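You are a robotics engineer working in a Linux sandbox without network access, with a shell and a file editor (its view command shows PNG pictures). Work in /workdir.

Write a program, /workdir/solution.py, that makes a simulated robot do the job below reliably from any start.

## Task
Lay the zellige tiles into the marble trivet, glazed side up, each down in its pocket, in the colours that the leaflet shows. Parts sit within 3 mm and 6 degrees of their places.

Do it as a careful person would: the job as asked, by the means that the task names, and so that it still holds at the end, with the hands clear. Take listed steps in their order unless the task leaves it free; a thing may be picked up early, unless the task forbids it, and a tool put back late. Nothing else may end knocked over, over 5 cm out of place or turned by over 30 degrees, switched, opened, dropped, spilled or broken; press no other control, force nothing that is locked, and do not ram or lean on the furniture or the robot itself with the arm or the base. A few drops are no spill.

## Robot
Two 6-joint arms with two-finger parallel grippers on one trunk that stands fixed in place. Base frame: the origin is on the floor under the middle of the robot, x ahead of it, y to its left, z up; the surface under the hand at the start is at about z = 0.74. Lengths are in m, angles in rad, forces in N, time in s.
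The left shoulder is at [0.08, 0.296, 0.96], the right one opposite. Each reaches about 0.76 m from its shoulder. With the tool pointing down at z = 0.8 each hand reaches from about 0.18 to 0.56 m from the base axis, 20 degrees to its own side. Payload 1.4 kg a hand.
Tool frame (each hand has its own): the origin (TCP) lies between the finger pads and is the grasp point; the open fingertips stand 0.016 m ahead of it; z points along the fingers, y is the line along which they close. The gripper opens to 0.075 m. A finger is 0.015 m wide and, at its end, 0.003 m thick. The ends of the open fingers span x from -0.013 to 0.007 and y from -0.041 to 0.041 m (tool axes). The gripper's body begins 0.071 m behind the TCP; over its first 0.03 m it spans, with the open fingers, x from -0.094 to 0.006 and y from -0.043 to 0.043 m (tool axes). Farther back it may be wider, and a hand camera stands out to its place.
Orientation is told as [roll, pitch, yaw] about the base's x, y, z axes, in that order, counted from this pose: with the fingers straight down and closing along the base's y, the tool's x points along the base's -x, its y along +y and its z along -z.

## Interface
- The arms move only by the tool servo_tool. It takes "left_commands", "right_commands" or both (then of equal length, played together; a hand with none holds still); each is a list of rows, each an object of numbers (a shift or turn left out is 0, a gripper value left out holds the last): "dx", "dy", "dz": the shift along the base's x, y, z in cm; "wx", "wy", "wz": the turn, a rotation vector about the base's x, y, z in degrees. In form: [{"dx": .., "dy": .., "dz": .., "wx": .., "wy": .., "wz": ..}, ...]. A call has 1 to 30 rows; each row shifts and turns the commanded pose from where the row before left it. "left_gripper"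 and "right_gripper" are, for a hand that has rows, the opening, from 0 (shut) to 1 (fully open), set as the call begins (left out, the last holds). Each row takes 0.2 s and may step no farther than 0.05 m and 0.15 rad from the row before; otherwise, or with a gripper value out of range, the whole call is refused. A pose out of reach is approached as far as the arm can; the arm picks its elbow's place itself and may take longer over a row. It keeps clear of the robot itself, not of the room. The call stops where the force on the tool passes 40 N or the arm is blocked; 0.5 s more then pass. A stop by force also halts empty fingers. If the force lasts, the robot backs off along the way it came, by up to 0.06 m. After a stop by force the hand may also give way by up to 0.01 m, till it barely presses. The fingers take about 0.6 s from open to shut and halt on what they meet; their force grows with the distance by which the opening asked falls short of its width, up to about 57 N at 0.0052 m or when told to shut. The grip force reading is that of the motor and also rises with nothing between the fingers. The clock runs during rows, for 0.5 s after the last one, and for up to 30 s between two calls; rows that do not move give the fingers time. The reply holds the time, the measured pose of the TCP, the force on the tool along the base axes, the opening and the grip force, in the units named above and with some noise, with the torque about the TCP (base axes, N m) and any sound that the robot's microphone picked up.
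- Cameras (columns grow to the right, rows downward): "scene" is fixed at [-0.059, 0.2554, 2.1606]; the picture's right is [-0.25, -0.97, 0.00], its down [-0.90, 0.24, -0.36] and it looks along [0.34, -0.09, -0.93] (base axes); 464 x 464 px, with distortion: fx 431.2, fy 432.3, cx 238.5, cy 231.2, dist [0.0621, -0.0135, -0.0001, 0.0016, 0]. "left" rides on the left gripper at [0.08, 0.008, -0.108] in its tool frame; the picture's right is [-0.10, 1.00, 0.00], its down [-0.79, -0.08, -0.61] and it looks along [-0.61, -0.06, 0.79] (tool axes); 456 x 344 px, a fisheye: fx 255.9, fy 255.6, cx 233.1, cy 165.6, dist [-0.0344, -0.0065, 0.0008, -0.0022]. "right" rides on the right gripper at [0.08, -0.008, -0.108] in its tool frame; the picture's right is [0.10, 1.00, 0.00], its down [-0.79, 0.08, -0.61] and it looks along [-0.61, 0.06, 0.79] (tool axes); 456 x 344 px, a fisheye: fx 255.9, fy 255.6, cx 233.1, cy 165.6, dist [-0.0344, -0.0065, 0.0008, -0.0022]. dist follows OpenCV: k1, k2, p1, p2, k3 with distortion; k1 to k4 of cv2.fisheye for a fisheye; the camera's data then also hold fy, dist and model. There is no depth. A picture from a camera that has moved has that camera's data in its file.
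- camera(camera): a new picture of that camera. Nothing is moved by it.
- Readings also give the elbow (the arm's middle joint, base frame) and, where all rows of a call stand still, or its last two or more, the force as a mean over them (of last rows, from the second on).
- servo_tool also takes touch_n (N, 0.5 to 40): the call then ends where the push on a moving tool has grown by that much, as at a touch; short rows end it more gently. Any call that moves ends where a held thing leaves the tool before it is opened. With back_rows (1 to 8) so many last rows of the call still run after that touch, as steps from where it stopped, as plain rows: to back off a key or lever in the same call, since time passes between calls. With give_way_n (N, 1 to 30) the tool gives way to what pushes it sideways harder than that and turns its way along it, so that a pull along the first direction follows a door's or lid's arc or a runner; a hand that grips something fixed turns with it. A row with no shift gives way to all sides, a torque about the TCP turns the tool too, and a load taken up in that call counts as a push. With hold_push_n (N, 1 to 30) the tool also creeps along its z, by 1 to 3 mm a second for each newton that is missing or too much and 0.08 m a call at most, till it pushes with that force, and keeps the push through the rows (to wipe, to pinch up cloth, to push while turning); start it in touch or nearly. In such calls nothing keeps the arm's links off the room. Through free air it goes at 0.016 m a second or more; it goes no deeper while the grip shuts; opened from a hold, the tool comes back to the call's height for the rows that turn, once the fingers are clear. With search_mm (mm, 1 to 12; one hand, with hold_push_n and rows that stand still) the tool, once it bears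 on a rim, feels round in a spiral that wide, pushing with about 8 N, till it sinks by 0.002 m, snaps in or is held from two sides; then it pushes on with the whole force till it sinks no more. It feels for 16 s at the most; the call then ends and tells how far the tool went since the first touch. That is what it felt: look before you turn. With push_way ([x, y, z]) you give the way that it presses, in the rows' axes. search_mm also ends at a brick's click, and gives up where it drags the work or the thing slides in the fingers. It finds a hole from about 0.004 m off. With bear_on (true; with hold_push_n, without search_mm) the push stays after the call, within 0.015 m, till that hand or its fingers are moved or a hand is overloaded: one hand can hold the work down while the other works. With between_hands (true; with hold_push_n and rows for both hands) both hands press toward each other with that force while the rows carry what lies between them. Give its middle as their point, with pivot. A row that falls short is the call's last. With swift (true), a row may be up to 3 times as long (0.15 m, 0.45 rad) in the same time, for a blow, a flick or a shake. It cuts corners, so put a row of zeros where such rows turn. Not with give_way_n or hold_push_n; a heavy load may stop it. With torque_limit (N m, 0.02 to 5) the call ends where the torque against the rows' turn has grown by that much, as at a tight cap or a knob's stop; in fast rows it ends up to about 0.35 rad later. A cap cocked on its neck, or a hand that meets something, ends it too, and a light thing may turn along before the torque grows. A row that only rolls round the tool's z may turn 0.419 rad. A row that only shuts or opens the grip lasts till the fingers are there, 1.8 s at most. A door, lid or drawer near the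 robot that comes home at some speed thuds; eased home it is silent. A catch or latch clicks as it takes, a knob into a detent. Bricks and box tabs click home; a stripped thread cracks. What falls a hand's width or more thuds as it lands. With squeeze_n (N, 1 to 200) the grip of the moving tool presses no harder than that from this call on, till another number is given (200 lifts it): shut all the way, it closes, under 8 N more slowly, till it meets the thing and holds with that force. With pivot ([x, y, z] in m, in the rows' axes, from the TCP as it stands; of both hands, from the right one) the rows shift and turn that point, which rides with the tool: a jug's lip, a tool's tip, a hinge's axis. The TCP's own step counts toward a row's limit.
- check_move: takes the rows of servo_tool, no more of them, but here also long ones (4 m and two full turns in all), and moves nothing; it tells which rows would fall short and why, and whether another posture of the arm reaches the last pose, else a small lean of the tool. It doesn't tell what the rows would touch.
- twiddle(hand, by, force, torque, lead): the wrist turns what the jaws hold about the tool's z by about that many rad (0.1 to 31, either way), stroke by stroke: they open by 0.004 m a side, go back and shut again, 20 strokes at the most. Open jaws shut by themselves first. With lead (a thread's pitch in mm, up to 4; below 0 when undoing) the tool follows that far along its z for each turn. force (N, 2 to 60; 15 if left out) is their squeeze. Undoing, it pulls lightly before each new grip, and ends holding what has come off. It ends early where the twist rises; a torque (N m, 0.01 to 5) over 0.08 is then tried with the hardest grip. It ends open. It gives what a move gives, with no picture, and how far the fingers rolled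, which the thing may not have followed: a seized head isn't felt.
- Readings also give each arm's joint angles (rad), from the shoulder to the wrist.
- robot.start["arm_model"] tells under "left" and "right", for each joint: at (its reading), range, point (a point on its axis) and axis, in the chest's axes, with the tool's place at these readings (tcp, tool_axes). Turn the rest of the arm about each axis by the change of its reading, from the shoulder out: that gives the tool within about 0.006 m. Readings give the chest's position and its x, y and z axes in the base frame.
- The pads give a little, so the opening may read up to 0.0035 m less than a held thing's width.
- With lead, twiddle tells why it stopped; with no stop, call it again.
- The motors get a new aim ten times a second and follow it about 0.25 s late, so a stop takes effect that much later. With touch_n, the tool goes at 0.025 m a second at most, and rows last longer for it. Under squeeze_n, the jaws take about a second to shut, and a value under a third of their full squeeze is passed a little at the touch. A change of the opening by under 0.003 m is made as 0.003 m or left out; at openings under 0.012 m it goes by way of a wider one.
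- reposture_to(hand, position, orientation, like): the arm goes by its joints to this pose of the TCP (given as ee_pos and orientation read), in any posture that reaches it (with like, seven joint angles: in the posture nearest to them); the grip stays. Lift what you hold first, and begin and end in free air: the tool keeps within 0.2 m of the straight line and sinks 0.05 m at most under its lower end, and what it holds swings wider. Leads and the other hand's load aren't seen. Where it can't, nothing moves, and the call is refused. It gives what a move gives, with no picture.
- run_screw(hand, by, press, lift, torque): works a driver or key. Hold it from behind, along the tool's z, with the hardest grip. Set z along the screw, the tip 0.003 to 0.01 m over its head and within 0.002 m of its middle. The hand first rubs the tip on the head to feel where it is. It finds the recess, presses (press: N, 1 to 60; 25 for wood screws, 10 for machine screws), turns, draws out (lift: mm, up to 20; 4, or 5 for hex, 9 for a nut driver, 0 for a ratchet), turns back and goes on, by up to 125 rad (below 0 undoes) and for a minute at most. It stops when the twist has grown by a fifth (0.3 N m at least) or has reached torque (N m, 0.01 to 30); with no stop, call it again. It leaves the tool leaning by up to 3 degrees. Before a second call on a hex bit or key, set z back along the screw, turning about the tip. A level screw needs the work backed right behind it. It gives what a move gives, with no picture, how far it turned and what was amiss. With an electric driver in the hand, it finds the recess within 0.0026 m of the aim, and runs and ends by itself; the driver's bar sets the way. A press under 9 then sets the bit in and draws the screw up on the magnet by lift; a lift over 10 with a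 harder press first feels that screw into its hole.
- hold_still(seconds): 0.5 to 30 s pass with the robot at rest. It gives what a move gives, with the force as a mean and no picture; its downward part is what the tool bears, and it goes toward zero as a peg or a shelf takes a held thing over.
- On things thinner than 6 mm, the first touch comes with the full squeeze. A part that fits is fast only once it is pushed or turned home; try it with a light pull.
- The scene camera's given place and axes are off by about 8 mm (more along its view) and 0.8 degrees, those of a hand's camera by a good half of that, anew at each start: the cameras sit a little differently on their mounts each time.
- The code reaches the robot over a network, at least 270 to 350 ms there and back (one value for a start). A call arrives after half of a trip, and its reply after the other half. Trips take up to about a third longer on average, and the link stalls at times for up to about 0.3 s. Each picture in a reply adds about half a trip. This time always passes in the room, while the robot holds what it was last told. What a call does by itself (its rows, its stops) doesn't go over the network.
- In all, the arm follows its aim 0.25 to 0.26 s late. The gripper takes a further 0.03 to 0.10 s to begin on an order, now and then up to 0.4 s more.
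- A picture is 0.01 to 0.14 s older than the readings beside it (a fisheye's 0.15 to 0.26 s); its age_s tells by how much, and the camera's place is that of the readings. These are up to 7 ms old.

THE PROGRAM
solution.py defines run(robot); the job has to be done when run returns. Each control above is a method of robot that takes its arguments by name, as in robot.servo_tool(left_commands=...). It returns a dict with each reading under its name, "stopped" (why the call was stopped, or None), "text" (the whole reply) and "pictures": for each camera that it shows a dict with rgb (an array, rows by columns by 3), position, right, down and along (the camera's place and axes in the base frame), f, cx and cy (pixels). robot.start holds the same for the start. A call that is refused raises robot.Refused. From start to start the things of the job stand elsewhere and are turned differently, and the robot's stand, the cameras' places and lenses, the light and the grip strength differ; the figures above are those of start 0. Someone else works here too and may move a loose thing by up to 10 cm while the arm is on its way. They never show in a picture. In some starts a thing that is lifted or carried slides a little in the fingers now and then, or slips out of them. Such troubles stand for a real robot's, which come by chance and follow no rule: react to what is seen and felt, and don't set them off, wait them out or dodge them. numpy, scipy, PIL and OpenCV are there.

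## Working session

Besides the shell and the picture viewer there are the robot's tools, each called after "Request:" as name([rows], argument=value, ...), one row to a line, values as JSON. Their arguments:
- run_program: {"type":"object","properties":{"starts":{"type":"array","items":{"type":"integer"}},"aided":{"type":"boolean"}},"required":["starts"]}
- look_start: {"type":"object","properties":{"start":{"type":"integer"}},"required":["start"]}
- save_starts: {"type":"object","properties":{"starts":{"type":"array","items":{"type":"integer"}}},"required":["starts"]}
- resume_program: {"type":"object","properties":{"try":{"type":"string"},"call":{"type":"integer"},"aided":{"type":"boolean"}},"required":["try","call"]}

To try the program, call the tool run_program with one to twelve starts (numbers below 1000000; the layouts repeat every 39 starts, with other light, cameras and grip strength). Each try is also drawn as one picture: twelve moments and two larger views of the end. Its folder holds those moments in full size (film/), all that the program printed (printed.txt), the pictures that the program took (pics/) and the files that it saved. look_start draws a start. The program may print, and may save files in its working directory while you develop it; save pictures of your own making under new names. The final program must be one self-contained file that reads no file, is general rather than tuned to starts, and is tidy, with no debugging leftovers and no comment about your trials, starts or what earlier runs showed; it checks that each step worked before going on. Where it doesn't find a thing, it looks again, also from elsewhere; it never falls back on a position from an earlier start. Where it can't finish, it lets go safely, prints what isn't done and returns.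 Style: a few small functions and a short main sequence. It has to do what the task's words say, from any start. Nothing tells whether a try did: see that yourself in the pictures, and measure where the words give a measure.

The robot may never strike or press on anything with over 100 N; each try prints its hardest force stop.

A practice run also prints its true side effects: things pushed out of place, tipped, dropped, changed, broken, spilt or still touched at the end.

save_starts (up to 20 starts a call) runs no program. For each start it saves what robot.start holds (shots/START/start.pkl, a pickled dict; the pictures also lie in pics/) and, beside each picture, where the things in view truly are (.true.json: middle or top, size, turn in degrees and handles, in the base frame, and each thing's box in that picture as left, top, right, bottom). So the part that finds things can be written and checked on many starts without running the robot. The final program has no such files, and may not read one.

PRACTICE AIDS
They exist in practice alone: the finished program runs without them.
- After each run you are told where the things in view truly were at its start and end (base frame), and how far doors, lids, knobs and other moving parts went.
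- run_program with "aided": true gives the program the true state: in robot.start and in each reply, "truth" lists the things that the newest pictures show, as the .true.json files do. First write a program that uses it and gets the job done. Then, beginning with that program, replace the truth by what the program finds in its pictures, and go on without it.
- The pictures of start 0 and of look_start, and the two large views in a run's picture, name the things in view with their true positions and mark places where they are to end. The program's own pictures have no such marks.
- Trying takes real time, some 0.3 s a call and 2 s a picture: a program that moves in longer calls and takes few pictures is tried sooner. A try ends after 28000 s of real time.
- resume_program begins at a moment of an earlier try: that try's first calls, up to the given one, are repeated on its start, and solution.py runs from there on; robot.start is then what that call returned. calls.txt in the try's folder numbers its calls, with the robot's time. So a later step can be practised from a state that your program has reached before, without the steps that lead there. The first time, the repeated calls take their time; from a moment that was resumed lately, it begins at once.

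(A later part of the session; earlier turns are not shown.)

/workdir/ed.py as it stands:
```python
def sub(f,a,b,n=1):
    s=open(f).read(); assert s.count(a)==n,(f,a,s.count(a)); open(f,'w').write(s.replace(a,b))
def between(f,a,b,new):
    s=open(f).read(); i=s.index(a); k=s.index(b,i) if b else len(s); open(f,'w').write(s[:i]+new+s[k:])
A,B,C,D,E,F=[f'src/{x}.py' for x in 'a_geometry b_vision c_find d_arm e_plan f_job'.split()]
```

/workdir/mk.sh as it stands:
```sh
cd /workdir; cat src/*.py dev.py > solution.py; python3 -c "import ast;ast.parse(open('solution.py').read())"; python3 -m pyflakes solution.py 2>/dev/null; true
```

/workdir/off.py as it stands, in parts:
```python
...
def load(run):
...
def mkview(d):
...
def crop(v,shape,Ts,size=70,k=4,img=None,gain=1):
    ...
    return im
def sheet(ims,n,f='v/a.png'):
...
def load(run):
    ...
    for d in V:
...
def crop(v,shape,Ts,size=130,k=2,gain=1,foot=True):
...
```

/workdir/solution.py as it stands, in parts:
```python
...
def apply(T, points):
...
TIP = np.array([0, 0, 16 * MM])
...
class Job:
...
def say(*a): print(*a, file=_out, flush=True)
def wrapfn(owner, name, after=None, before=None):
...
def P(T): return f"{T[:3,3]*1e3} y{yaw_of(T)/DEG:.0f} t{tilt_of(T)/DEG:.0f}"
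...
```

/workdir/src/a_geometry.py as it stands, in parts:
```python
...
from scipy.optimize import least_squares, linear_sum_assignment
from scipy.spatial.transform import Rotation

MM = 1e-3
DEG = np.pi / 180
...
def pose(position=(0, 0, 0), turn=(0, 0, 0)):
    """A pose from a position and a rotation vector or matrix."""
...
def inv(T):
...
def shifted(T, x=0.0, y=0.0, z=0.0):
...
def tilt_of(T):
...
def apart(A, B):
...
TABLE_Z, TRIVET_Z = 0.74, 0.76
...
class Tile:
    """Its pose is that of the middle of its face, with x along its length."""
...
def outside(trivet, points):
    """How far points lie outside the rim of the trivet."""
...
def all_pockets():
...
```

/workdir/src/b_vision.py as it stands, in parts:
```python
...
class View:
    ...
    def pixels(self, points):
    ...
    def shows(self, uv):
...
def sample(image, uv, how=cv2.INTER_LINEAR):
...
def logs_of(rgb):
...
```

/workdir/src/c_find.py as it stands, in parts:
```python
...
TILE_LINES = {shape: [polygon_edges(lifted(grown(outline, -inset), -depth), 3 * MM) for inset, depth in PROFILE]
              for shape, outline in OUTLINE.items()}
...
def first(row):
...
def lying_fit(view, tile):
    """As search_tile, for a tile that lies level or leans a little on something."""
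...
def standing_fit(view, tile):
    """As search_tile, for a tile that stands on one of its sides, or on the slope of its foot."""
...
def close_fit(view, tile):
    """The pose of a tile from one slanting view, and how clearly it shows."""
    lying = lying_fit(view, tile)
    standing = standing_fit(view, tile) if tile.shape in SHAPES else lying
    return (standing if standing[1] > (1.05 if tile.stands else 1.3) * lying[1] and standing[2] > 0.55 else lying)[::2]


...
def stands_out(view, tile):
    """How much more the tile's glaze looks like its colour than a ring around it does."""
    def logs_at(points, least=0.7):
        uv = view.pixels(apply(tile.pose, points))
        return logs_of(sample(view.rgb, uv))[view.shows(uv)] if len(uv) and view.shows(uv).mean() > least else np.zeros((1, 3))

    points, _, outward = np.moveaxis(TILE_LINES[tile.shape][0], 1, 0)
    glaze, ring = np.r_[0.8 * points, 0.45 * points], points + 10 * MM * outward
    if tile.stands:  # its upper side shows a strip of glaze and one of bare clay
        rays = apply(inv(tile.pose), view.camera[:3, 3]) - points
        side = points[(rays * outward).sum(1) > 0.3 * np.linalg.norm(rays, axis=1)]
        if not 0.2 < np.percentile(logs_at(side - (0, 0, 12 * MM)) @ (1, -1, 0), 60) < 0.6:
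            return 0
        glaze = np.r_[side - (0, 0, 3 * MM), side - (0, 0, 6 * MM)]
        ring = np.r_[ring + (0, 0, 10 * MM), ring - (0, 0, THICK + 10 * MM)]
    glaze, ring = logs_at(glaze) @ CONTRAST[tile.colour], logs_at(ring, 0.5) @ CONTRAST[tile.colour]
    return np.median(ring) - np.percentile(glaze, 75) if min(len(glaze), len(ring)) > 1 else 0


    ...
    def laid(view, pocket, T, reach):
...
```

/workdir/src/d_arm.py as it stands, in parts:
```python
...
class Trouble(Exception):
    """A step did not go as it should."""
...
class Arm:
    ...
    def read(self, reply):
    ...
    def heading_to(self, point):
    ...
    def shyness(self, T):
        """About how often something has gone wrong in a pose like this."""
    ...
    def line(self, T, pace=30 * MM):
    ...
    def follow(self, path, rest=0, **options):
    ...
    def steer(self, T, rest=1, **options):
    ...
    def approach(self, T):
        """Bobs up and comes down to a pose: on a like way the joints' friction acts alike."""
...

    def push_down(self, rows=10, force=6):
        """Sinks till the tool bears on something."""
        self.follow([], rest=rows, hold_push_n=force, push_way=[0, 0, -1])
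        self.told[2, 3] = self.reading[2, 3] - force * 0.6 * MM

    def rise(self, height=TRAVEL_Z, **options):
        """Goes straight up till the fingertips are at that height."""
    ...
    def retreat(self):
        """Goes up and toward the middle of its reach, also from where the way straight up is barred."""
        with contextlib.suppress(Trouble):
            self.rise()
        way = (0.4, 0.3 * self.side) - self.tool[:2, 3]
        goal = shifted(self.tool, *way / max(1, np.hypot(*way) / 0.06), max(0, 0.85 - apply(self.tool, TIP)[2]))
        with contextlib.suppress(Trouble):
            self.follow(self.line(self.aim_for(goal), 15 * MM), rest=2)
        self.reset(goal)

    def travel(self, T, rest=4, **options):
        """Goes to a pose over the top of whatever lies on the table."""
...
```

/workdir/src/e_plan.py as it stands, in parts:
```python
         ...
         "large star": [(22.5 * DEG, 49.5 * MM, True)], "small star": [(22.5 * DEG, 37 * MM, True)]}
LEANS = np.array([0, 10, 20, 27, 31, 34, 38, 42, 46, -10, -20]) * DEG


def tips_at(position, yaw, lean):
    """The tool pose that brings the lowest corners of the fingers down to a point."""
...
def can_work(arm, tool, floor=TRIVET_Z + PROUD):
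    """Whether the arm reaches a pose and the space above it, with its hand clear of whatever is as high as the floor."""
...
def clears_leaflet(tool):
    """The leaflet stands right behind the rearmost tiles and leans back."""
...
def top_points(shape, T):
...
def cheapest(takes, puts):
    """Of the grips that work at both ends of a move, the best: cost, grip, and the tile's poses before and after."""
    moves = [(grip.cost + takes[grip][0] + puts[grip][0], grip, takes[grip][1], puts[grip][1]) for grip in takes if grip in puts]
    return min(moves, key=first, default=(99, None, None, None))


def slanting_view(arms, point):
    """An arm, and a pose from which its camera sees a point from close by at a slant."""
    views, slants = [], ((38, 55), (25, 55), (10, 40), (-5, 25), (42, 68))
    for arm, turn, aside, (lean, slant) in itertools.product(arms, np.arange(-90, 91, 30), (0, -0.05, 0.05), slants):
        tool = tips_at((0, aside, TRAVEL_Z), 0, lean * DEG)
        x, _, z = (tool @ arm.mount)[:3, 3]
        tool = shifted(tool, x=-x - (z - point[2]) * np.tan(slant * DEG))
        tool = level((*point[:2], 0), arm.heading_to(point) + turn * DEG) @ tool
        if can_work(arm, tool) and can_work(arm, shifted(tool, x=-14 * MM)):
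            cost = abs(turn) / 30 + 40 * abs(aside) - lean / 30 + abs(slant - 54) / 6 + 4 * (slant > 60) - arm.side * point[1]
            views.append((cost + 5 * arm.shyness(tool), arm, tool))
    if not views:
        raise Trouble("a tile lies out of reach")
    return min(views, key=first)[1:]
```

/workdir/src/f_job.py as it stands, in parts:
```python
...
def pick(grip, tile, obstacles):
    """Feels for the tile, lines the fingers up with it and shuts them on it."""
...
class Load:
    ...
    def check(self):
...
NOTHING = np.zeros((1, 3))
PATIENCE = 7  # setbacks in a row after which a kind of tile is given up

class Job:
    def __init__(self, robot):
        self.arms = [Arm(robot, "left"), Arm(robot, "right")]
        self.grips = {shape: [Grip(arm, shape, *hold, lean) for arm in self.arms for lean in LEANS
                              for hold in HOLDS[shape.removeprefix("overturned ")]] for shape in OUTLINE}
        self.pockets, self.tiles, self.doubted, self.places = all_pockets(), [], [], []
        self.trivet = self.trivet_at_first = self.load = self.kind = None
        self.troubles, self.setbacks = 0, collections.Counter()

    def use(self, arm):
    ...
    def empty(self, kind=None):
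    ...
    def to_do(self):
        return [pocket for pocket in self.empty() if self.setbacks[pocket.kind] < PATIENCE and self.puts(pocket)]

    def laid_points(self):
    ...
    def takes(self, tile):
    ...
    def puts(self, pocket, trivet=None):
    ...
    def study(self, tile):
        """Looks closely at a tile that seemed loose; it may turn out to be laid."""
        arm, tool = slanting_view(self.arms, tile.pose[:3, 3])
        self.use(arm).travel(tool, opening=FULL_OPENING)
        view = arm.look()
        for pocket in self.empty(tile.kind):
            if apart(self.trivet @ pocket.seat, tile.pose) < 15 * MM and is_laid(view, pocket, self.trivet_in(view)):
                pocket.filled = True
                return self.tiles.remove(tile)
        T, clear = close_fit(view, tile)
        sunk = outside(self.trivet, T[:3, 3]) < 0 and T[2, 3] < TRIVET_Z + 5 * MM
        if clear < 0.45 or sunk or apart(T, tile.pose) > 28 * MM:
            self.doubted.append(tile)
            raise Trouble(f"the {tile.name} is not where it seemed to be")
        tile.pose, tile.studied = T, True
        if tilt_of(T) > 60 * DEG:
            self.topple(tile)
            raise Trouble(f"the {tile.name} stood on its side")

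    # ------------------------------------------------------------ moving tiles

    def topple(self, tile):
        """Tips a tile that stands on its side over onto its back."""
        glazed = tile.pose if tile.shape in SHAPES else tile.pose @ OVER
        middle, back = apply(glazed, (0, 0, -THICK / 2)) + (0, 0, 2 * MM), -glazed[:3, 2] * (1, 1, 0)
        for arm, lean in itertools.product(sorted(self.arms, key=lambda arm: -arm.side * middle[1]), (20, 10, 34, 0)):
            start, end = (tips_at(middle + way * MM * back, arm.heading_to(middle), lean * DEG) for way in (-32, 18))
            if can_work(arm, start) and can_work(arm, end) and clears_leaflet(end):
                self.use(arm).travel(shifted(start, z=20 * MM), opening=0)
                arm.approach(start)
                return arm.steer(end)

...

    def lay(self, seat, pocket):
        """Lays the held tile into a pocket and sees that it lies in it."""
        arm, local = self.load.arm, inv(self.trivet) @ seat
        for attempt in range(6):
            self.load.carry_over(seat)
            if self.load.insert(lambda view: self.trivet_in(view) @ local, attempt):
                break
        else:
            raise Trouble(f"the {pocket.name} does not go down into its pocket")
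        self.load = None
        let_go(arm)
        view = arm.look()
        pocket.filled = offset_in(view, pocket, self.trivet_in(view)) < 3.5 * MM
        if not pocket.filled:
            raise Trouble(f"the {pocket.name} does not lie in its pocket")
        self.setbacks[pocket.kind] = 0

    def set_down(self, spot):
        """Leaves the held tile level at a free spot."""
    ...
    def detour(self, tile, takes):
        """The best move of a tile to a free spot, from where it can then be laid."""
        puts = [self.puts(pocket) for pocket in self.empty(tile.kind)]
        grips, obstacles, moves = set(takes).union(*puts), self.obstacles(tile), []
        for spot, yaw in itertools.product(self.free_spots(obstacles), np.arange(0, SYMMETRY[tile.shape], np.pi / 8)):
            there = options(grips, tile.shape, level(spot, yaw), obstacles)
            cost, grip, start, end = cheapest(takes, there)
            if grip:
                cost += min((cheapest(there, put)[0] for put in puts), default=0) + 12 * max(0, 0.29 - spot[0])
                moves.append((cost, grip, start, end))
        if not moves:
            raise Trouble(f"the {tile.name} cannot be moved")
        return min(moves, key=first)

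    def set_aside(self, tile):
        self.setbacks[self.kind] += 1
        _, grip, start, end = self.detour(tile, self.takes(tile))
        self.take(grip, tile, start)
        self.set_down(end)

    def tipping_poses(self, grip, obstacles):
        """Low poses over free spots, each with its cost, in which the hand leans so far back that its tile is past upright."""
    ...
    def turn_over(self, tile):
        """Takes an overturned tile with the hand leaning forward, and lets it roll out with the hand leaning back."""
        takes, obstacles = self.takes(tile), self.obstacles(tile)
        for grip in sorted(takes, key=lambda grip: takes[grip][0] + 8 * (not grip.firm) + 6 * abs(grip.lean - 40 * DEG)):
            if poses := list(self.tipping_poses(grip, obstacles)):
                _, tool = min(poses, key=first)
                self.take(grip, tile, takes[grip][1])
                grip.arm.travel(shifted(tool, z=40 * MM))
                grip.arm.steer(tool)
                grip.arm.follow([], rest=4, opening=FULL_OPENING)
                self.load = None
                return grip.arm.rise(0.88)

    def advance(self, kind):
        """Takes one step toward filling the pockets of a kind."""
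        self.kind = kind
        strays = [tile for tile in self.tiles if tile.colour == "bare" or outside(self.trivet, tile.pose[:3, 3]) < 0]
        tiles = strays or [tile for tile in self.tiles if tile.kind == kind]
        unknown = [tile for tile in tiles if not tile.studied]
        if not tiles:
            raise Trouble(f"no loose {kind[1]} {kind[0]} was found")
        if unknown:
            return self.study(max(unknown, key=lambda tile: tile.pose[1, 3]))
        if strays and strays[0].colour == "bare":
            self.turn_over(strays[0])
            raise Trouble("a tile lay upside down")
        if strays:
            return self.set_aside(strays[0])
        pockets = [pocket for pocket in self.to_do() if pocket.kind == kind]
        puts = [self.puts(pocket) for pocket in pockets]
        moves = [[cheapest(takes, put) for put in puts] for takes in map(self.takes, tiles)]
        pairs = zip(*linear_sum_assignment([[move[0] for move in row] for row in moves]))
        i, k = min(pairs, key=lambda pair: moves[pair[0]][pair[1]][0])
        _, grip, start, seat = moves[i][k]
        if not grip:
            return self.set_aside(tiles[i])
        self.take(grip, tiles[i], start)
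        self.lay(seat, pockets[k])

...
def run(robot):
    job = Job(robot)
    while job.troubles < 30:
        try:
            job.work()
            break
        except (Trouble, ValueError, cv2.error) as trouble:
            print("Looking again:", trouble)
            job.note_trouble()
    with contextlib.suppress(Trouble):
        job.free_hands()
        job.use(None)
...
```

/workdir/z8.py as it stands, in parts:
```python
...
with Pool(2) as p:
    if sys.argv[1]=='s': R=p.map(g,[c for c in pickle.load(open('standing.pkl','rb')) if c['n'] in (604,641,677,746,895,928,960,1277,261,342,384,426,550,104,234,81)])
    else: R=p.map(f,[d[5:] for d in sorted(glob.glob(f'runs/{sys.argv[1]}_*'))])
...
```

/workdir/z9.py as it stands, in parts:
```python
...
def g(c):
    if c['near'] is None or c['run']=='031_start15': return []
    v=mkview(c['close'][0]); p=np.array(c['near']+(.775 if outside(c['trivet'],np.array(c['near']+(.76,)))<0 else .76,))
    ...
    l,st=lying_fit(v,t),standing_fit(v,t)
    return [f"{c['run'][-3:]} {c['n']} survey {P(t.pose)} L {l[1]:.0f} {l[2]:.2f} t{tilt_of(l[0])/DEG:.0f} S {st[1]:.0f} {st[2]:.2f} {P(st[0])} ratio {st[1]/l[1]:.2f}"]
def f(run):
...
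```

```bash
cd /workdir && cat off.py lib.py | head -40; nproc; python3 - <<'E'
from ed import *
sub('z9.py',"if c['near'] is None or c['run']=='031_start15'","if c['near'] is None or not c['close'] or c['run']=='031_start15'")
E
time timeout 560 python3 z9.py 2>&1 | tail -40
```

```text
from lib import *
import pickle
U=np.array([1e3]*3+[1/DEG]*3)
np.set_printoptions(precision=1,suppress=True,linewidth=200)
def load(run):
    return pickle.load(open(f'runs/{run}/log.pkl','rb'))
def mkview(d):
    v=View(d['lens'],d['white']); v.camera=d['camera']; v.reading=d['reading']; v.opening=d['opening']; hide_hand(v,d['tool'],d['opening']); v.d=d; return v
def P(T): return f"{T[:3,3]*1e3} y{yaw_of(T)/DEG:.0f} t{tilt_of(T)/DEG:.0f}"
def crop(v,shape,Ts,size=70,k=4,img=None,gain=1):
    c=v.pixels(Ts[0][:3,3]); img=v.lens['rgb'] if img is None else img
    M=np.array([[k,0,k*(size/2-c[0])],[0,k,k*(size/2-c[1])]]); im=cv2.warpAffine(np.clip(np.float32(img)*gain,0,255).astype(np.uint8),M,(size*k,size*k),flags=cv2.INTER_CUBIC)
    if im.ndim==2: im=np.dstack([im]*3)
    for T,col in zip(Ts,[(255,255,255),(255,0,255),(0,255,255)]):
        for p in (v.pixels(apply(T,silhouette(shape,T,v)[:,0]))-c+size/2)*k: cv2.circle(im,(int(round(p[0])),int(round(p[1]))),1,col,-1)
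    return im
def sheet(ims,n,f='v/a.png'):
    ims=list(ims); ims+=[ims[0]*0]*(-len(ims)%n); cv2.imwrite(f,np.vstack([np.hstack(ims[i:i+n]) for i in range(0,len(ims),n)])[...,::-1])
_load=load
def load(run):
    L,V=_load(run)
    for d in V:
        if d['lens']['rgb'].ndim!=3: d['lens']['rgb']=cv2.imdecode(d['lens']['rgb'],1)
    return L,V
DATA=['016_start28']+[f'017_start{s}' for s in (0,11,14,21,30,31,37,38)]
def true_trivet(d):
    t=[t for t in d['truth'] if 'trivet' in t['name']][0]; return level(np.array(t['centre'])+(0,0,.01),t['yaw']*DEG)
def crop(v,shape,Ts,size=130,k=2,gain=1,foot=True):
    c=v.pixels(apply(Ts[0],(0,0,-.006))); img=np.float32(v.lens['rgb'])*gain
    M=np.array([[k,0,k*(size/2-c[0])],[0,k,k*(size/2-c[1])]]); im=cv2.warpAffine(np.clip(img,0,255).astype(np.uint8),M,(size*k,size*k),flags=cv2.INTER_CUBIC)
    for T,col in zip(Ts,[(0,255,255),(255,0,255),(255,255,255)]):
        for p in (v.pixels(apply(T,lines_in_sight(v,shape,T,foot)[:,0]))-c+size/2)*k: cv2.circle(im,(int(round(p[0])),int(round(p[1]))),k//3,col,-1)
    return im
import glob as _g, os as _o
exec(''.join(open(f).read() for f in sorted(_g.glob(_o.path.dirname(_o.path.abspath(__file__))+'/src/*.py'))))
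np.set_printoptions(precision=3,suppress=True,linewidth=170)
2
118 261 survey [512.7 276.6 760.1] y2 t0 L 98 0.66 t39 S 0 0.00 [513.3 263.7 764.4] y-10 t58 ratio 0.00
118 342 survey [510.2 280.6 759.9] y-178 t94 L 27 0.40 t36 S 119 0.79 [509.8 280.2 759.6] y-177 t90 ratio 4.35
118 384 survey [506.1 283.  760.1] y177 t96 L 61 0.53 t36 S 141 0.86 [506.9 290.  763.1] y-179 t87 ratio 2.33
118 426 survey [511.5 274.  760. ] y4 t0 L 78 0.61 t27 S 160 0.93 [508.2 278.  764.2] y-178 t56 ratio 2.05
t32 234 survey [416.8 -94.6 774.9] y9 t90 L 49 0.48 t14 S 136 0.76 [416.7 -92.9 775.9] y10 t88 ratio 2.75
330
[0.5, 0.61, 0.93] 036_start65 102 yellow diamond 0 59
[0.45, 0.48, 0.74] 035_start91 189 red small star 0 59
[0.44, 0.61, 0.89] 036_start61 113 yellow diamond 0 66
[0.43, 0.46, 0.72] 035_start55 243 red small star 0 60
[0.4, 0.52, 0.87] 035_start91 106 yellow diamond 0 56
[0.4, 0.5, 0.8] 036_start62 132 black diamond 0 57
[0.4, 0.51, 0.85] 035_start55 185 yellow diamond 0 61
[0.39, 0.54, 0.82] 036_start68 92 yellow diamond 0 91
[0.37, 0.47, 0.84] 036_start60 192 yellow diamond 25 62
[0.37, 0.52, 0.88] 035_start55 184 yellow diamond 0 87
[0.35, 0.66, 0.86] 035_start82 144 yellow diamond 0 52
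[0.35, 0.52, 0.91] 035_start86 111 yellow diamond 7 59
real	1m10.320s
user	2m13.492s
sys	0m1.559s
```

```bash
cd /workdir && cat > z10.py <<'E'
from off import *
cs=[c for c in pickle.load(open('standing.pkl','rb')) if c['close'] and c['near'] is not None]
ims=[]
for c in cs:
    v=mkview(c['close'][0]); p=np.array(c['near']+(.76,))
    if not v.shows(v.pixels(p[None]))[0] or np.linalg.norm(v.camera[:3,3]-p)>.25: continue
    im=np.ascontiguousarray(v.lens['rgb']).copy(); cv2.putText(im,f"{c['run'][-3:]} {c['n']}",(5,20),0,.6,(255,255,0),2); ims.append(im)
print(len(ims)); sheet(ims[:9],3)
E
python3 z10.py; (time timeout 500 python3 z8.py 036) 2>&1 | cut -c1-170 | tail -40
```

```text
9
036_start60 v13 13s 19 tiles old 19 lost []
036_start60 v113 8s 16 tiles old 16 lost []
036_start61 v13 11s 19 tiles old 19 lost []
036_start62 v13 14s 19 tiles old 19 lost []
036_start62 v155 9s 3 tiles old 3 lost []
036_start63 v13 15s 19 tiles old 19 lost []
036_start63 v202 12s 1 tiles old 1 lost []
036_start64 v13 12s 19 tiles old 19 lost []
036_start64 v62 17s 15 tiles old 15 lost []
036_start64 v95 13s 13 tiles old 13 lost []
036_start65 v13 14s 19 tiles old 19 lost []
036_start66 v13 15s 19 tiles old 19 lost []
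036_start66 v127 11s 10 tiles old 10 lost []
036_start68 v13 14s 19 tiles old 19 lost []

real	1m34.471s
user	3m5.015s
sys	0m0.633s
```

View /workdir/v/a.png

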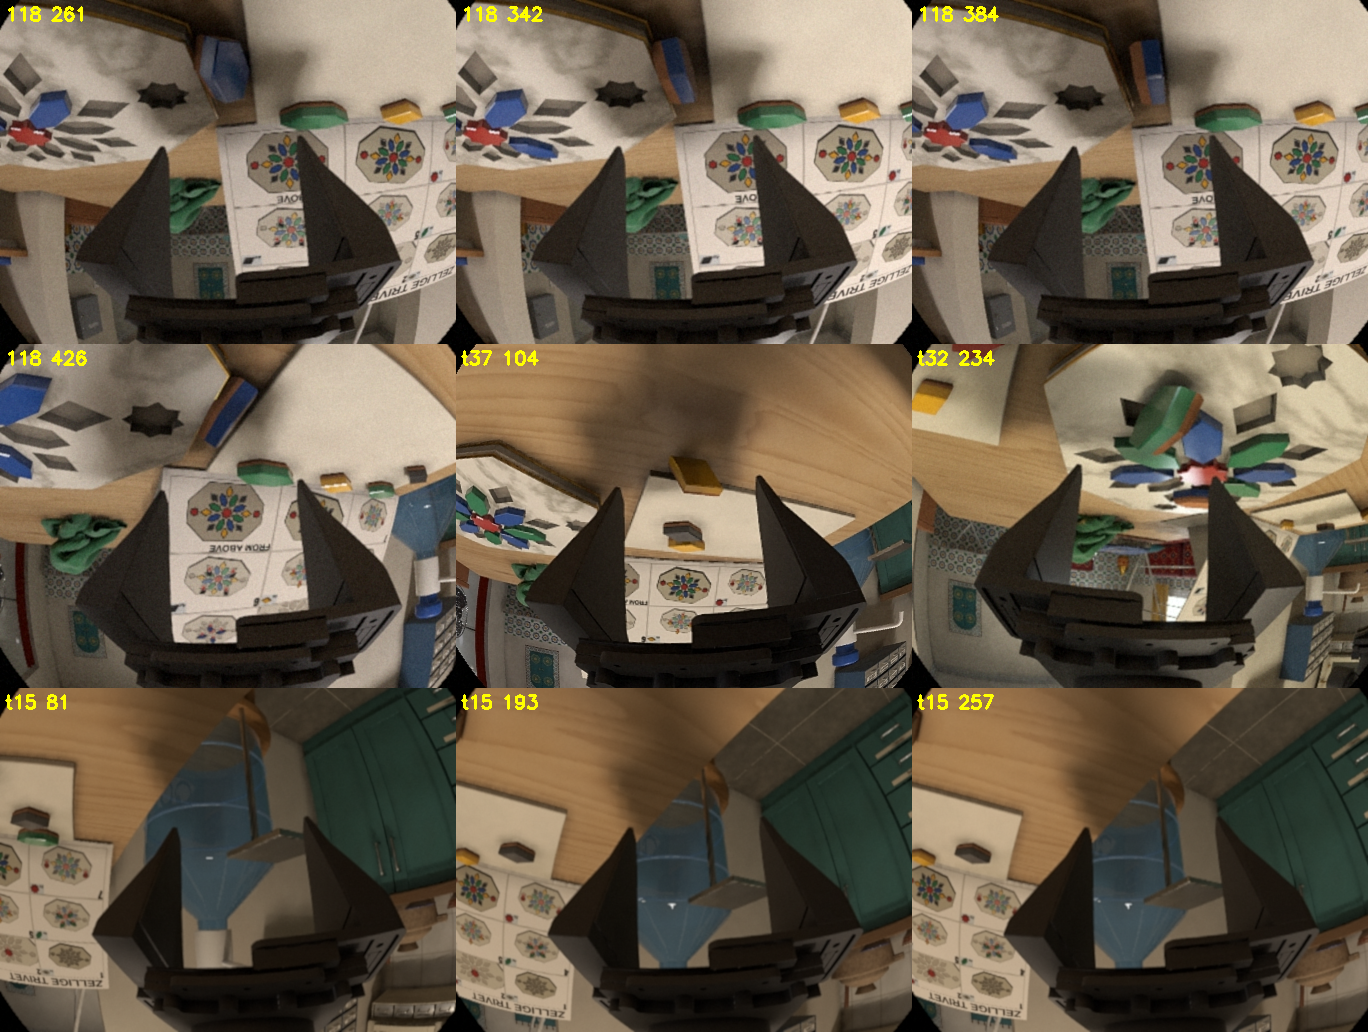

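```bash
cd /workdir && python3 - <<'E'
from ed import *
sub(C,"""    return (standing if standing[1] > (1.05 if tile.stands else 1.3) * lying[1] and standing[2] > 0.55 else lying)[::2]""",
"""    return (standing if standing[1] > 1.2 * lying[1] and standing[2] > 0.55 else lying)[::2]""")
sub(D,'''    def push_down(self, rows=10, force=6):
        """Sinks till the tool bears on something."""
        self.follow([], rest=rows, hold_push_n=force, push_way=[0, 0, -1])''',
'''    def push_down(self, rows=10, force=6, path=()):
        """Sinks till the tool bears on something, and keeps bearing on it along a path."""
        self.follow(path, rest=rows, hold_push_n=force, push_way=[0, 0, -1])''')
sub(E,'''def slanting_view(arms, point):''','''def strokes(arms, start, end):
    """Each arm that can move its fingertips from one point to another, with its two poses; the handiest first."""
    for arm, lean in itertools.product(sorted(arms, key=lambda arm: -arm.side * start[1]), (20, 10, 34, 0)):
        poses = [tips_at(point, arm.heading_to(start), lean * DEG) for point in (start, end)]
        if all(can_work(arm, T) and clears_leaflet(T) for T in poses):
            yield arm, *poses


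def slanting_view(arms, point):''')
sub(F,"self.pockets, self.tiles, self.doubted, self.places = all_pockets(), [], [], []","self.pockets, self.tiles, self.doubted, self.places, self.tackled = all_pockets(), [], [], [], []")
sub(F,"PATIENCE = 7  # setbacks in a row after which a kind of tile is given up","PATIENCE = 8  # setbacks in a row after which a kind of tile is put off; after as many again it is given up")
sub(F,"""        return [pocket for pocket in self.empty() if self.setbacks[pocket.kind] < PATIENCE and self.puts(pocket)]
""","""        pockets = [pocket for pocket in self.empty() if self.setbacks[pocket.kind] < 2 * PATIENCE and self.puts(pocket)]
        return sorted(pockets, key=lambda pocket: self.setbacks[pocket.kind] >= PATIENCE)
""")
sub(F,"""        sunk = outside(self.trivet, T[:3, 3]) < 0 and T[2, 3] < TRIVET_Z + 5 * MM
""","""        sunk = outside(self.trivet, T[:3, 3]) < -5 * MM and T[2, 3] < TRIVET_Z + 5 * MM
""")
sub(F,"""        if tilt_of(T) > 60 * DEG:
            self.topple(tile)
            raise Trouble(f"the {tile.name} stood on its side")
""","""        if tile.stands:
            self.topple(tile)
""")
between(F,"    def topple(self, tile):","    def lay(self, seat, pocket):",'''    def drag(self, tile):
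        """Presses the shut fingers on a tile that is hemmed in, and draws it to where it has more room."""
        body, obstacles, moves = top_points(tile.shape, tile.pose), self.obstacles(tile), []
        top = np.r_[tile.middle[:2], body[:, 2].max() if tile.stands else tile.middle[2]]
        for angle in np.arange(0, 360, 15) * DEG:
            way = 55 * MM * np.array([np.cos(angle), np.sin(angle), 0])
            x, y, _ = top + way
            room = np.mean([min(cdist((body + s * way)[:, :2], obstacles[:, :2]).min(), s * 20 * MM) for s in (0.3, 0.6, 1)])
            for arm, start, end in strokes(self.arms, top, top + way):
                cost = 0.3 * (abs(x - 0.33) + max(0, abs(y) - 0.45)) - room + 10 * MM * arm.shyness(end)
                moves.append((cost, arm, start, way))
        if not moves:
            raise Trouble(f"the {tile.name} cannot be reached")
        _, arm, start, way = min(moves, key=first)
        self.use(arm).travel(shifted(start, z=22 * MM), opening=0)
        arm.approach(shifted(start, z=10 * MM))
        arm.push_down()
        arm.push_down(rows=1, path=arm.line(shifted(arm.aim, *way), 4 * MM))
        raise Trouble(f"the {tile.name} was hemmed in")

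    def tackle(self, tile):
        """Notes a try at a tile; after two in vain, it is dragged elsewhere."""
        self.tackled.append(tile.pose)
        if sum(apart(T, tile.pose) < 20 * MM for T in self.tackled) % 3 == 0:
            self.drag(tile)

    def topple(self, tile):
        """Tips a tile that stands on its side over onto its back."""
        self.tackle(tile)
        middle, back = np.r_[tile.middle[:2], max(tile.middle[2], TRIVET_Z) + 2 * MM], -tile.pose[:3, 2] * (1, 1, 0)
        stroke = next(strokes(self.arms, middle - 32 * MM * back, middle + 18 * MM * back), None)
        if not stroke or outside(self.trivet, middle) > 0 > outside(self.trivet, middle + 40 * MM * back):
            return self.drag(tile)
        arm, start, end = stroke
        self.use(arm).travel(shifted(start, z=20 * MM), opening=0)
        arm.approach(start)
        arm.steer(end)
        raise Trouble(f"the {tile.name} stood on its side")

    def take(self, grip, tile, T):
        self.tackle(tile)
        self.use(grip.arm)
        tile.pose = T
        self.load = pick(grip, tile, self.obstacles(tile))
        self.load.check()
        self.tiles.remove(tile)
        self.tackled.pop()
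        if tilt_of(T) < 5 * DEG and outside(self.trivet, T[:3, 3]) > 0:
            self.places.append(tile.pose[:3, 3])

''')
sub(F,'''        """The best move of a tile to a free spot, from where it can then be laid."""''','''        """The best move of a tile to a free spot, from where it can then be laid; as cheapest gives it."""''')
sub(F,'''        if not moves:
            raise Trouble(f"the {tile.name} cannot be moved")
        return min(moves, key=first)
''','''        return min(moves, key=first, default=NO_MOVE)
''')
sub(F,'''        _, grip, start, end = self.detour(tile, self.takes(tile))
        self.take(grip, tile, start)
''','''        _, grip, start, end = self.detour(tile, self.takes(tile))
        if not grip:
            return self.drag(tile)
        self.take(grip, tile, start)
''')
sub(E,"default=(99, None, None, None))","default=NO_MOVE)")
sub(E,"-10, -20]) * DEG\n","-10, -20]) * DEG\nNO_MOVE = (99, None, None, None)\n")
sub(F,'''                return grip.arm.rise(0.88)
''','''                grip.arm.rise(0.88)
                raise Trouble("a tile lay upside down")
        self.drag(tile)
''')
sub(F,'''            self.turn_over(strays[0])
            raise Trouble("a tile lay upside down")
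''','''            return self.turn_over(strays[0])
''')
sub(F,'''            with contextlib.suppress(Trouble):
                self.set_down(self.detour(self.load.tile, {self.load.grip: (0, None)})[3])
''','''            _, grip, _, spot = self.detour(self.load.tile, {self.load.grip: (0, None)})
            if grip:
                with contextlib.suppress(Trouble):
                    self.set_down(spot)
''')
sub(F,"while job.troubles < 30:","while job.troubles < 45:")
sub(A,"from scipy.spatial.transform import Rotation","from scipy.spatial.distance import cdist\nfrom scipy.spatial.transform import Rotation")
E
ls runs/037_start118; grep -n "" runs/037_start118/printed.txt | cut -c1-150 | head -30; sed -n '1,3p' runs/037_start118/calls.txt | cut -c1-200; ls runs/037_start118/pics | grep png | awk -F_ '$1>=225 && $1<=275' | tr '\n' ' '; cat > z11.py <<'E'
import sys,re
L=open(f'runs/{sys.argv[1]}/calls.txt').read().splitlines()
for i,l in enumerate(L):
    if 'reposture' in l: print(l[:60],end=' | ')
E
python3 z11.py 037_start118; echo; python3 z11.py 037_start132;  cat runs/037_start132/printed.txt | cut -c1-150 | head
```

```text
calls.txt
film
film.png
pics
printed.txt
solution.py
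1:Looking again: stopped in row 9 (left hand): the held thing left the tool; the commanded pose is now the measured one
2:Looking again: the left hand does not hold the blue petal
3:Looking again: the blue petal stood on its side
4:Looking again: the blue petal stood on its side
5:Looking again: the left hand does not hold the blue petal
6:Looking again: the blue petal cannot be moved
7:Looking again: stopped in row 3 (right hand): the held thing left the tool; the commanded pose is now the measured one
8:Looking again: stopped in row 4 (left hand): the held thing left the tool; the commanded pose is now the measured one
9:Not laid: blue petal at 202.5 degrees
1 1.3 s reposture_to
2 2.5 s reposture_to
3 8.0 s servo_tool
225_right.png 227_right.png 229_right.png 232_right.png 243_left.png 245_left.png 261_left.png 264_left.png 266_left.png 268_left.png 270_left.png 272_left.png 275_right.png 1 1.3 s reposture_to | 2 2.5 s reposture_to | 214 545.8 s reposture_to | 217 550.4 s reposture_to | 289 738.1 s reposture_to | 292 742.6 s reposture_to | 329 840.2 s reposture_to | 332 844.5 s reposture_to | 369 939.6 s reposture_to | 372 944.1 s reposture_to | 421 1062.4 s reposture_to | 424 1066.8 s reposture_to | 458 1157.5 s reposture_to | 461 1162.1 s reposture_to | 544 1369.1 s reposture_to | 547 1373.7 s reposture_to | 691 1712.7 s reposture_to | 694 1716.9 s reposture_to | 1082 2585.5 s reposture_to | 1085 2589.9 s reposture_to | 
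1 1.6 s reposture_to | 2 2.9 s reposture_to | 335 787.2 s reposture_to | 338 791.3 s reposture_to | 371 872.8 s reposture_to | 374 877.0 s reposture_to | 428 1012.9 s reposture_to | 431 1016.9 s reposture_to | 542 1272.9 s reposture_to | 545 1276.8 s reposture_to | 577 1355.5 s reposture_to | 580 1359.5 s reposture_to | 612 1440.7 s reposture_to | 615 1444.7 s reposture_to | 647 1523.8 s reposture_to | 650 1527.8 s reposture_to | 679 1595.4 s reposture_to | 682 1599.4 s reposture_to | 711 1670.0 s reposture_to | 714 1674.0 s reposture_to | 865 2004.4 s reposture_to | 868 2008.6 s reposture_to | 1102 2523.3 s reposture_to | 1105 2527.2 s reposture_to | Looking again: stopped in row 4 (left hand): the held thing left the tool; the commanded pose is now the measured one
Looking again: the green petal is not where it seemed to be
Looking again: stopped in row 8 (left hand): the held thing left the tool; the commanded pose is now the measured one
Looking again: stopped in row 14 (right hand): the held thing left the tool; the commanded pose is now the measured one
Looking again: the bare overturned petal is not where it seemed to be
Looking again: the green petal is not where it seemed to be
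Looking again: the bare overturned petal is not where it seemed to be
Looking again: no loose green petal was found
Looking again: no loose green petal was found
Looking again: the yellow diamond at 270 degrees does not lie in its pocket
```

```bash
cd /workdir && grep -n "def drag\|def tackle\|def strokes\|NO_MOVE\|cdist" src/*.py | cut -c1-120 && cat > res.py <<'E'

# resume hooks
STOP_AT = ("diamond", "yellow") if STOP_GREEN else ("petal", "green")
Job.bring_within_reach = lambda job: None
_adv2 = Job.advance
def _advance2(job, kind):
    if kind == STOP_AT: raise RuntimeError('test over')
    _adv2(job, kind)
Job.advance = _advance2
wrapfn(Job, 'drag', None, lambda job, tile: say('   drag', tile.name, P(tile.pose)))
wrapfn(Job, 'topple', None, lambda job, tile: say('   topple', tile.name, P(tile.pose)))
wrapfn(Arm, 'push_down', lambda r, c, arm, *a, **k: say('      pushed', c * 1e3, apply(arm.tool, TIP) * 1e3, arm.reply[arm.name + '_contact_force']) if sys._getframe(2).f_code.co_name == 'drag' else None, lambda arm, *a, **k: apply(arm.tool, TIP))
E
sh mk.sh; echo "STOP_GREEN = False" >> solution.py; cat res.py >> solution.py; python3 -c "import ast;ast.parse(open('solution.py').read())"; sed -n '326,336p' runs/037_start118/calls.txt
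```

```text
src/a_geometry.py:10:from scipy.spatial.distance import cdist
src/e_plan.py:10:NO_MOVE = (99, None, None, None)
src/e_plan.py:79:    return min(moves, key=first, default=NO_MOVE)
src/e_plan.py:82:def strokes(arms, start, end):
src/f_job.py:291:    def drag(self, tile):
src/f_job.py:298:            room = np.mean([min(cdist((body + s * way)[:, :2], obstacles[:, :2]).min(), s * 20 * MM) fo
src/f_job.py:311:    def tackle(self, tile):
src/f_job.py:387:        return min(moves, key=first, default=NO_MOVE)
326 835.4 s servo_tool
327 836.6 s servo_tool
328 839.1 s servo_tool
329 840.2 s reposture_to
330 841.3 s servo_tool
331 843.4 s servo_tool
332 844.5 s reposture_to
333 846.8 s servo_tool
334 852.2 s servo_tool
335 852.6 s camera
336 857.1 s servo_tool
```

Request:
resume_program(try="037_start118", call=332, aided=true)

```text
start 118: the program ran to its end; ended at 1753 s after 320 calls; force stops 1, the hardest at 44 N; side effects: none; picture: runs/038_start118/film.png
truly, at the start (base frame, m): marble trivet middle [0.56, 0.08, 0.75], turned -78.0 degrees; large star tile middle [0.515, 0.45, 0.756], turned -93.0 degrees; petal tile middle [0.404, 0.51, 0.754], turned -57.0 degrees; diamond tile middle [0.313, 0.426, 0.748], turned -68.0 degrees; petal tile middle [0.583, 0.55, 0.756], turned -90.0 degrees; diamond tile middle [0.583, -0.29, 0.756], turned -87.0 degrees; petal tile middle [0.503, 0.348, 0.756], turned -61.0 degrees; diamond tile middle [0.515, -0.19, 0.756], turned -87.0 degrees; petal tile middle [0.583, 0.35, 0.756], turned -93.0 degrees; diamond tile middle [0.515, 0.55, 0.756], turned -87.0 degrees; petal tile middle [0.515, -0.29, 0.756], turned -93.0 degrees; diamond tile middle [0.515, -0.39, 0.756], turned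 -90.0 degrees; petal tile middle [0.583, -0.19, 0.756], turned -90.0 degrees; diamond tile middle [0.329, 0.332, 0.748], turned -94.0 degrees; petal tile middle [0.447, -0.242, 0.756], turned -90.0 degrees; diamond tile middle [0.583, 0.45, 0.756], turned -87.0 degrees
truly, at the end (base frame, m): marble trivet middle [0.514, 0.076, 0.75], turned -91.0 degrees; large star tile middle [0.514, 0.076, 0.761], turned -136.0 degrees; petal tile middle [0.49, 0.136, 0.76], turned 112.0 degrees; diamond tile middle [0.313, 0.426, 0.748], turned -68.0 degrees; petal tile middle [0.583, 0.556, 0.756], turned -92.0 degrees; diamond tile middle [0.583, -0.29, 0.756], turned -87.0 degrees; petal tile middle [0.488, 0.295, 0.755], turned -3.0 degrees; diamond tile middle [0.515, -0.19, 0.756], turned -87.0 degrees; petal tile middle [0.575, 0.357, 0.756], turned -95.0 degrees; diamond tile middle [0.515, 0.559, 0.756], turned -89.0 degrees; petal tile middle [0.574, 0.1, 0.761], turned -158.0 degrees; diamond tile middle [0.515, -0.39, 0.756], turned -90.0 degrees; petal tile middle [0.583, -0.19, 0.756], turned -90.0 degrees; diamond tile middle [0.329, 0.332, 0.748], turned -94.0 degrees; petal tile middle [0.455, 0.052, 0.761], turned -158.0 degrees; diamond tile middle [0.579, 0.457, 0.756], turned -89.0 degrees
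Looking again: the blue petal was hemmed in
Looking again: the blue petal was hemmed in
Looking again: the blue petal is not where it seemed to be
Looking again: stopped in row 2 (left hand): the force on the tool passed its limit at 44 N (the readings are from after the stop); the commanded pose is now the measured one
Looking again: the blue petal was hemmed in
Looking again: the blue petal was hemmed in
^^^^^^^^^^^^^^^^^
  File "solution.py", line 1711, in _advance2
    if kind == STOP_AT: raise RuntimeError('test over')
                        ^^^^^^^^^^^^^^^^^^^^^^^^^^^^^^^
RuntimeError: test over
```

```bash
cd /workdir; grep -v '^       [a-z]\|^    trivet\|offset_in' runs/038_start118/trace.txt | cut -c1-190 | head -90
```

```text
bearings [519.4  74.3 760. ] y89 t0 [array([-0.5,  0.6,  0.3, -2.1,  0.6, -2.3, -1.1,  2.4,  1.1,  0.1, -0.9]), array([-0.7,  0.9,  0. , -0.7,  1.5,  0.6,  1.1, -2.4,  1. , -0.2, -0.8])]
survey: loose 19 laid 0 trivet [521.6  73.4 760. ] y89 t0 call 64 v13
  study v29 blue petal 0.48 [484.3 277.7 761.5] y176 t24  err[-17.3  -5.   -1.3] tilt 24/90
   drag blue petal [484.3 277.7 761.5] y176 t24
      pushed [486.4 276.9 773.3] [486.3 276.6 764.3] [-2.9, 0.0, 8.2]
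      pushed [486.3 276.6 764.3] [446.2 288.1 742.6] [3.2, -1.0, 5.5]
!! TROUBLE the blue petal was hemmed in call 79
survey: loose 15 laid 4 trivet [521.7  73.7 760. ] y89 t0 call 113 v30
  study v42 blue petal 0.77 [498.1 291.7 762.3] y178 t86  err[-8.2  0.2  6.7] tilt 86/90
   topple blue petal [498.1 291.7 762.3] y178 t86
   drag blue petal [498.1 291.7 762.3] y178 t86
      pushed [496.5 282.8 786.7] [496.  283.1 770.1] [3.8, -0.3, 10.9]
      pushed [496.  283.1 770.1] [440.2 283.9 742.2] [3.6, 0.4, -0.6]
!! TROUBLE the blue petal was hemmed in call 120
survey: loose 15 laid 4 trivet [521.4  74.  760. ] y89 t0 call 154 v43
  study v55 blue petal 0.39 [512.9 281.5 760. ] y175 t41  err[ 6.1  1.7 -1.4] tilt 41/90
!! TROUBLE the blue petal is not where it seemed to be call 157
survey: loose 15 laid 4 trivet [522.1  73.9 760. ] y89 t0 call 189 v56
  study v68 blue petal 0.45 [506.2 277.4 757.8] y137 t37  err[ 2.2 -8.6 -3.9] tilt 37/90
t=1410 call 193 left lean 10 w44 blue petal [506.2 277.4 757.8] y137 t37
    locate v69 0.54 [0.6 5.2 4.2 0.  0.  7.5]  err[ 2.9 -2.7  0.3] tilt 37/90
    locate v70 0.53 [ 0.2 -1.   0.9 -0.   0.   1.8]  err[ 3.1 -3.5  1.2] tilt 37/90
   lined 2 el2.30 [-1.1 -3.1 -4.3 -7.4] [-0.1 -0.7  0.2 -2.2]
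!! TROUBLE stopped in row 2 (left hand): the force on the tool passed its limit at 44 N (the readings are from after the stop); the commanded pose is now the measured one call 201
survey: loose 15 laid 4 trivet [522.   73.8 760. ] y89 t0 call 236 v71
  study v83 blue petal 0.75 [512.5 289.9 758. ] y178 t88  err[ 3.2 -3.6  2.8] tilt 88/90
   topple blue petal [512.5 289.9 758. ] y178 t88
   drag blue petal [512.5 289.9 758. ] y178 t88
      pushed [516.  281.3 787.5] [519.5 281.1 774. ] [-0.4, 0.4, 8.1]
      pushed [519.5 281.1 774. ] [461.2 281.4 754.6] [0.8, -0.1, 0.0]
!! TROUBLE the blue petal was hemmed in call 243
survey: loose 15 laid 4 trivet [521.   73.9 760. ] y89 t0 call 277 v84
  study v96 blue petal 0.69 [519.3 290.1 758.9] y-179 t88  err[ 4.4 -3.4  3.6] tilt 88/90
   topple blue petal [519.3 290.1 758.9] y-179 t88
   drag blue petal [519.3 290.1 758.9] y-179 t88
      pushed [519.1 281.6 783.5] [518.3 281.  770.6] [-1.3, 0.5, 6.6]
      pushed [518.3 281.  770.6] [486.5 295.8 771. ] [5.8, -4.3, 8.1]
!! TROUBLE the blue petal was hemmed in call 286
survey: loose 15 laid 4 trivet [521.9  73.8 760. ] y89 t0 call 320 v97
Traceback (most recent call last):
  File "solution.py", line 1673, in run
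    try: _run(Counted(robot))
         ~~~~^^^^^^^^^^^^^^^^
  File "solution.py", line 1564, in run
    job.work()
    ~~~~~~~~^^
  File "solution.py", line 1554, in work
    self.advance(pockets[0].kind)
    ~~~~~~~~~~~~^^^^^^^^^^^^^^^^^
  File "solution.py", line 1711, in _advance2
    if kind == STOP_AT: raise RuntimeError('test over')
                        ^^^^^^^^^^^^^^^^^^^^^^^^^^^^^^^
RuntimeError: test over
```

```bash
cd /workdir && cat > z12.py <<'E'
from off import *
import sys
L,V=load(sys.argv[1]); ims=[]
for s in L:
    if s['kind']=='study' and s['colour']==sys.argv[2]:
        v=mkview(V[s['view']]); im=crop(v,s['shape'],[s['T']],size=170,k=2); cv2.putText(im,str(s['view']),(5,20),0,.6,(255,255,0),2); ims.append(im)
sheet(ims[:16],4)
E
python3 z12.py 038_start118 blue
```

```text
(no output)
```

View /workdir/v/a.png

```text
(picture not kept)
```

```bash
cd /workdir && cat > z13.py <<'E'
from off import *
import lib
L,V=load('038_start118')
so=lib.stands_out
for s in L:
    if s['kind']=='study' and s['colour']=='blue':
        v=mkview(V[s['view']]); t=Tile(s['shape'],s['colour'],s['guess'])
        l=lying_fit(v,t); st=standing_fit(v,t); 
        lib.stands_out=lambda *a:1; raw=lib.standing_fit(v,t); lib.stands_out=so
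        tile=Tile(*t.kind,raw[0]); points,_,outward=np.moveaxis(TILE_LINES[tile.shape][0],1,0); rays=apply(inv(tile.pose),v.camera[:3,3])-points
        side=points[(rays*outward).sum(1)>.3*np.linalg.norm(rays,axis=1)]
        la=lambda p:logs_of(sample(v.rgb,v.pixels(apply(tile.pose,p))))
        print(s['view'],'guess',P(s['guess']),f'L {l[1]:.0f} {l[2]:.2f} | S {st[1]:.0f} {st[2]:.2f} | raw {raw[1]:.0f} {raw[2]:.2f}',P(raw[0]),f'so {so(v,tile):.2f} clay {np.percentile(la(side-(0,0,.012))@(1,-1,0),60):.2f}')
for s in L:
    if s['kind']=='survey': print([ (t['name'],P(t['pose'])) for t in s['tiles'] if t['colour'] in('blue','bare')], [i for i,f in enumerate(s['filled']) if f])
E
python3 z13.py
```

```text
29 guess [505.9 284.8 759.9] y178 t96 L 44 0.48 | S 0 0.00 | raw 136 0.66 [486.2 291.9 760.2] y178 t89 so -0.23 clay 0.31
42 guess [510.5 275.8 760.3] y167 t0 L 46 0.46 | S 125 0.77 | raw 125 0.77 [498.1 291.7 762.3] y178 t86 so 0.43 clay 0.33
55 guess [511.1 291.9 759.7] y177 t94 L 27 0.39 | S 0 0.00 | raw 125 0.63 [494.3 292.7 759.9] y-178 t94 so -0.27 clay 0.31
68 guess [518.1 293.1 760.6] y177 t94 L 54 0.45 | S 79 0.54 | raw 79 0.54 [505.9 286.3 762. ] y177 t92 so 0.40 clay 0.33
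83 guess [508.9 290.6 759.5] y180 t89 L 66 0.52 | S 96 0.75 | raw 96 0.75 [512.5 289.9 758. ] y178 t88 so 0.40 clay 0.33
96 guess [521.2 291.7 760.1] y180 t98 L 55 0.47 | S 109 0.69 | raw 109 0.69 [519.3 290.1 758.9] y-179 t88 so 0.42 clay 0.33
[('blue petal', '[457.4  54.1 774.8] y20 t0'), ('blue petal', '[575.9  98.9 774.7] y19 t0'), ('blue petal', '[490.4 124.4 774.7] y110 t0'), ('blue petal', '[505.9 284.8 759.9] y178 t96')] []
[('blue petal', '[510.5 275.8 760.3] y167 t0')] [0, 1, 2, 4]
[('blue petal', '[511.1 291.9 759.7] y177 t94')] [0, 1, 2, 4]
[('blue petal', '[518.1 293.1 760.6] y177 t94')] [0, 1, 2, 4]
[('blue petal', '[508.9 290.6 759.5] y180 t89')] [0, 1, 2, 4]
[('blue petal', '[521.2 291.7 760.1] y180 t98')] [0, 1, 2, 4]
[('blue petal', '[491.3 304.1 759.8] y175 t92')] [0, 1, 2, 4]
```

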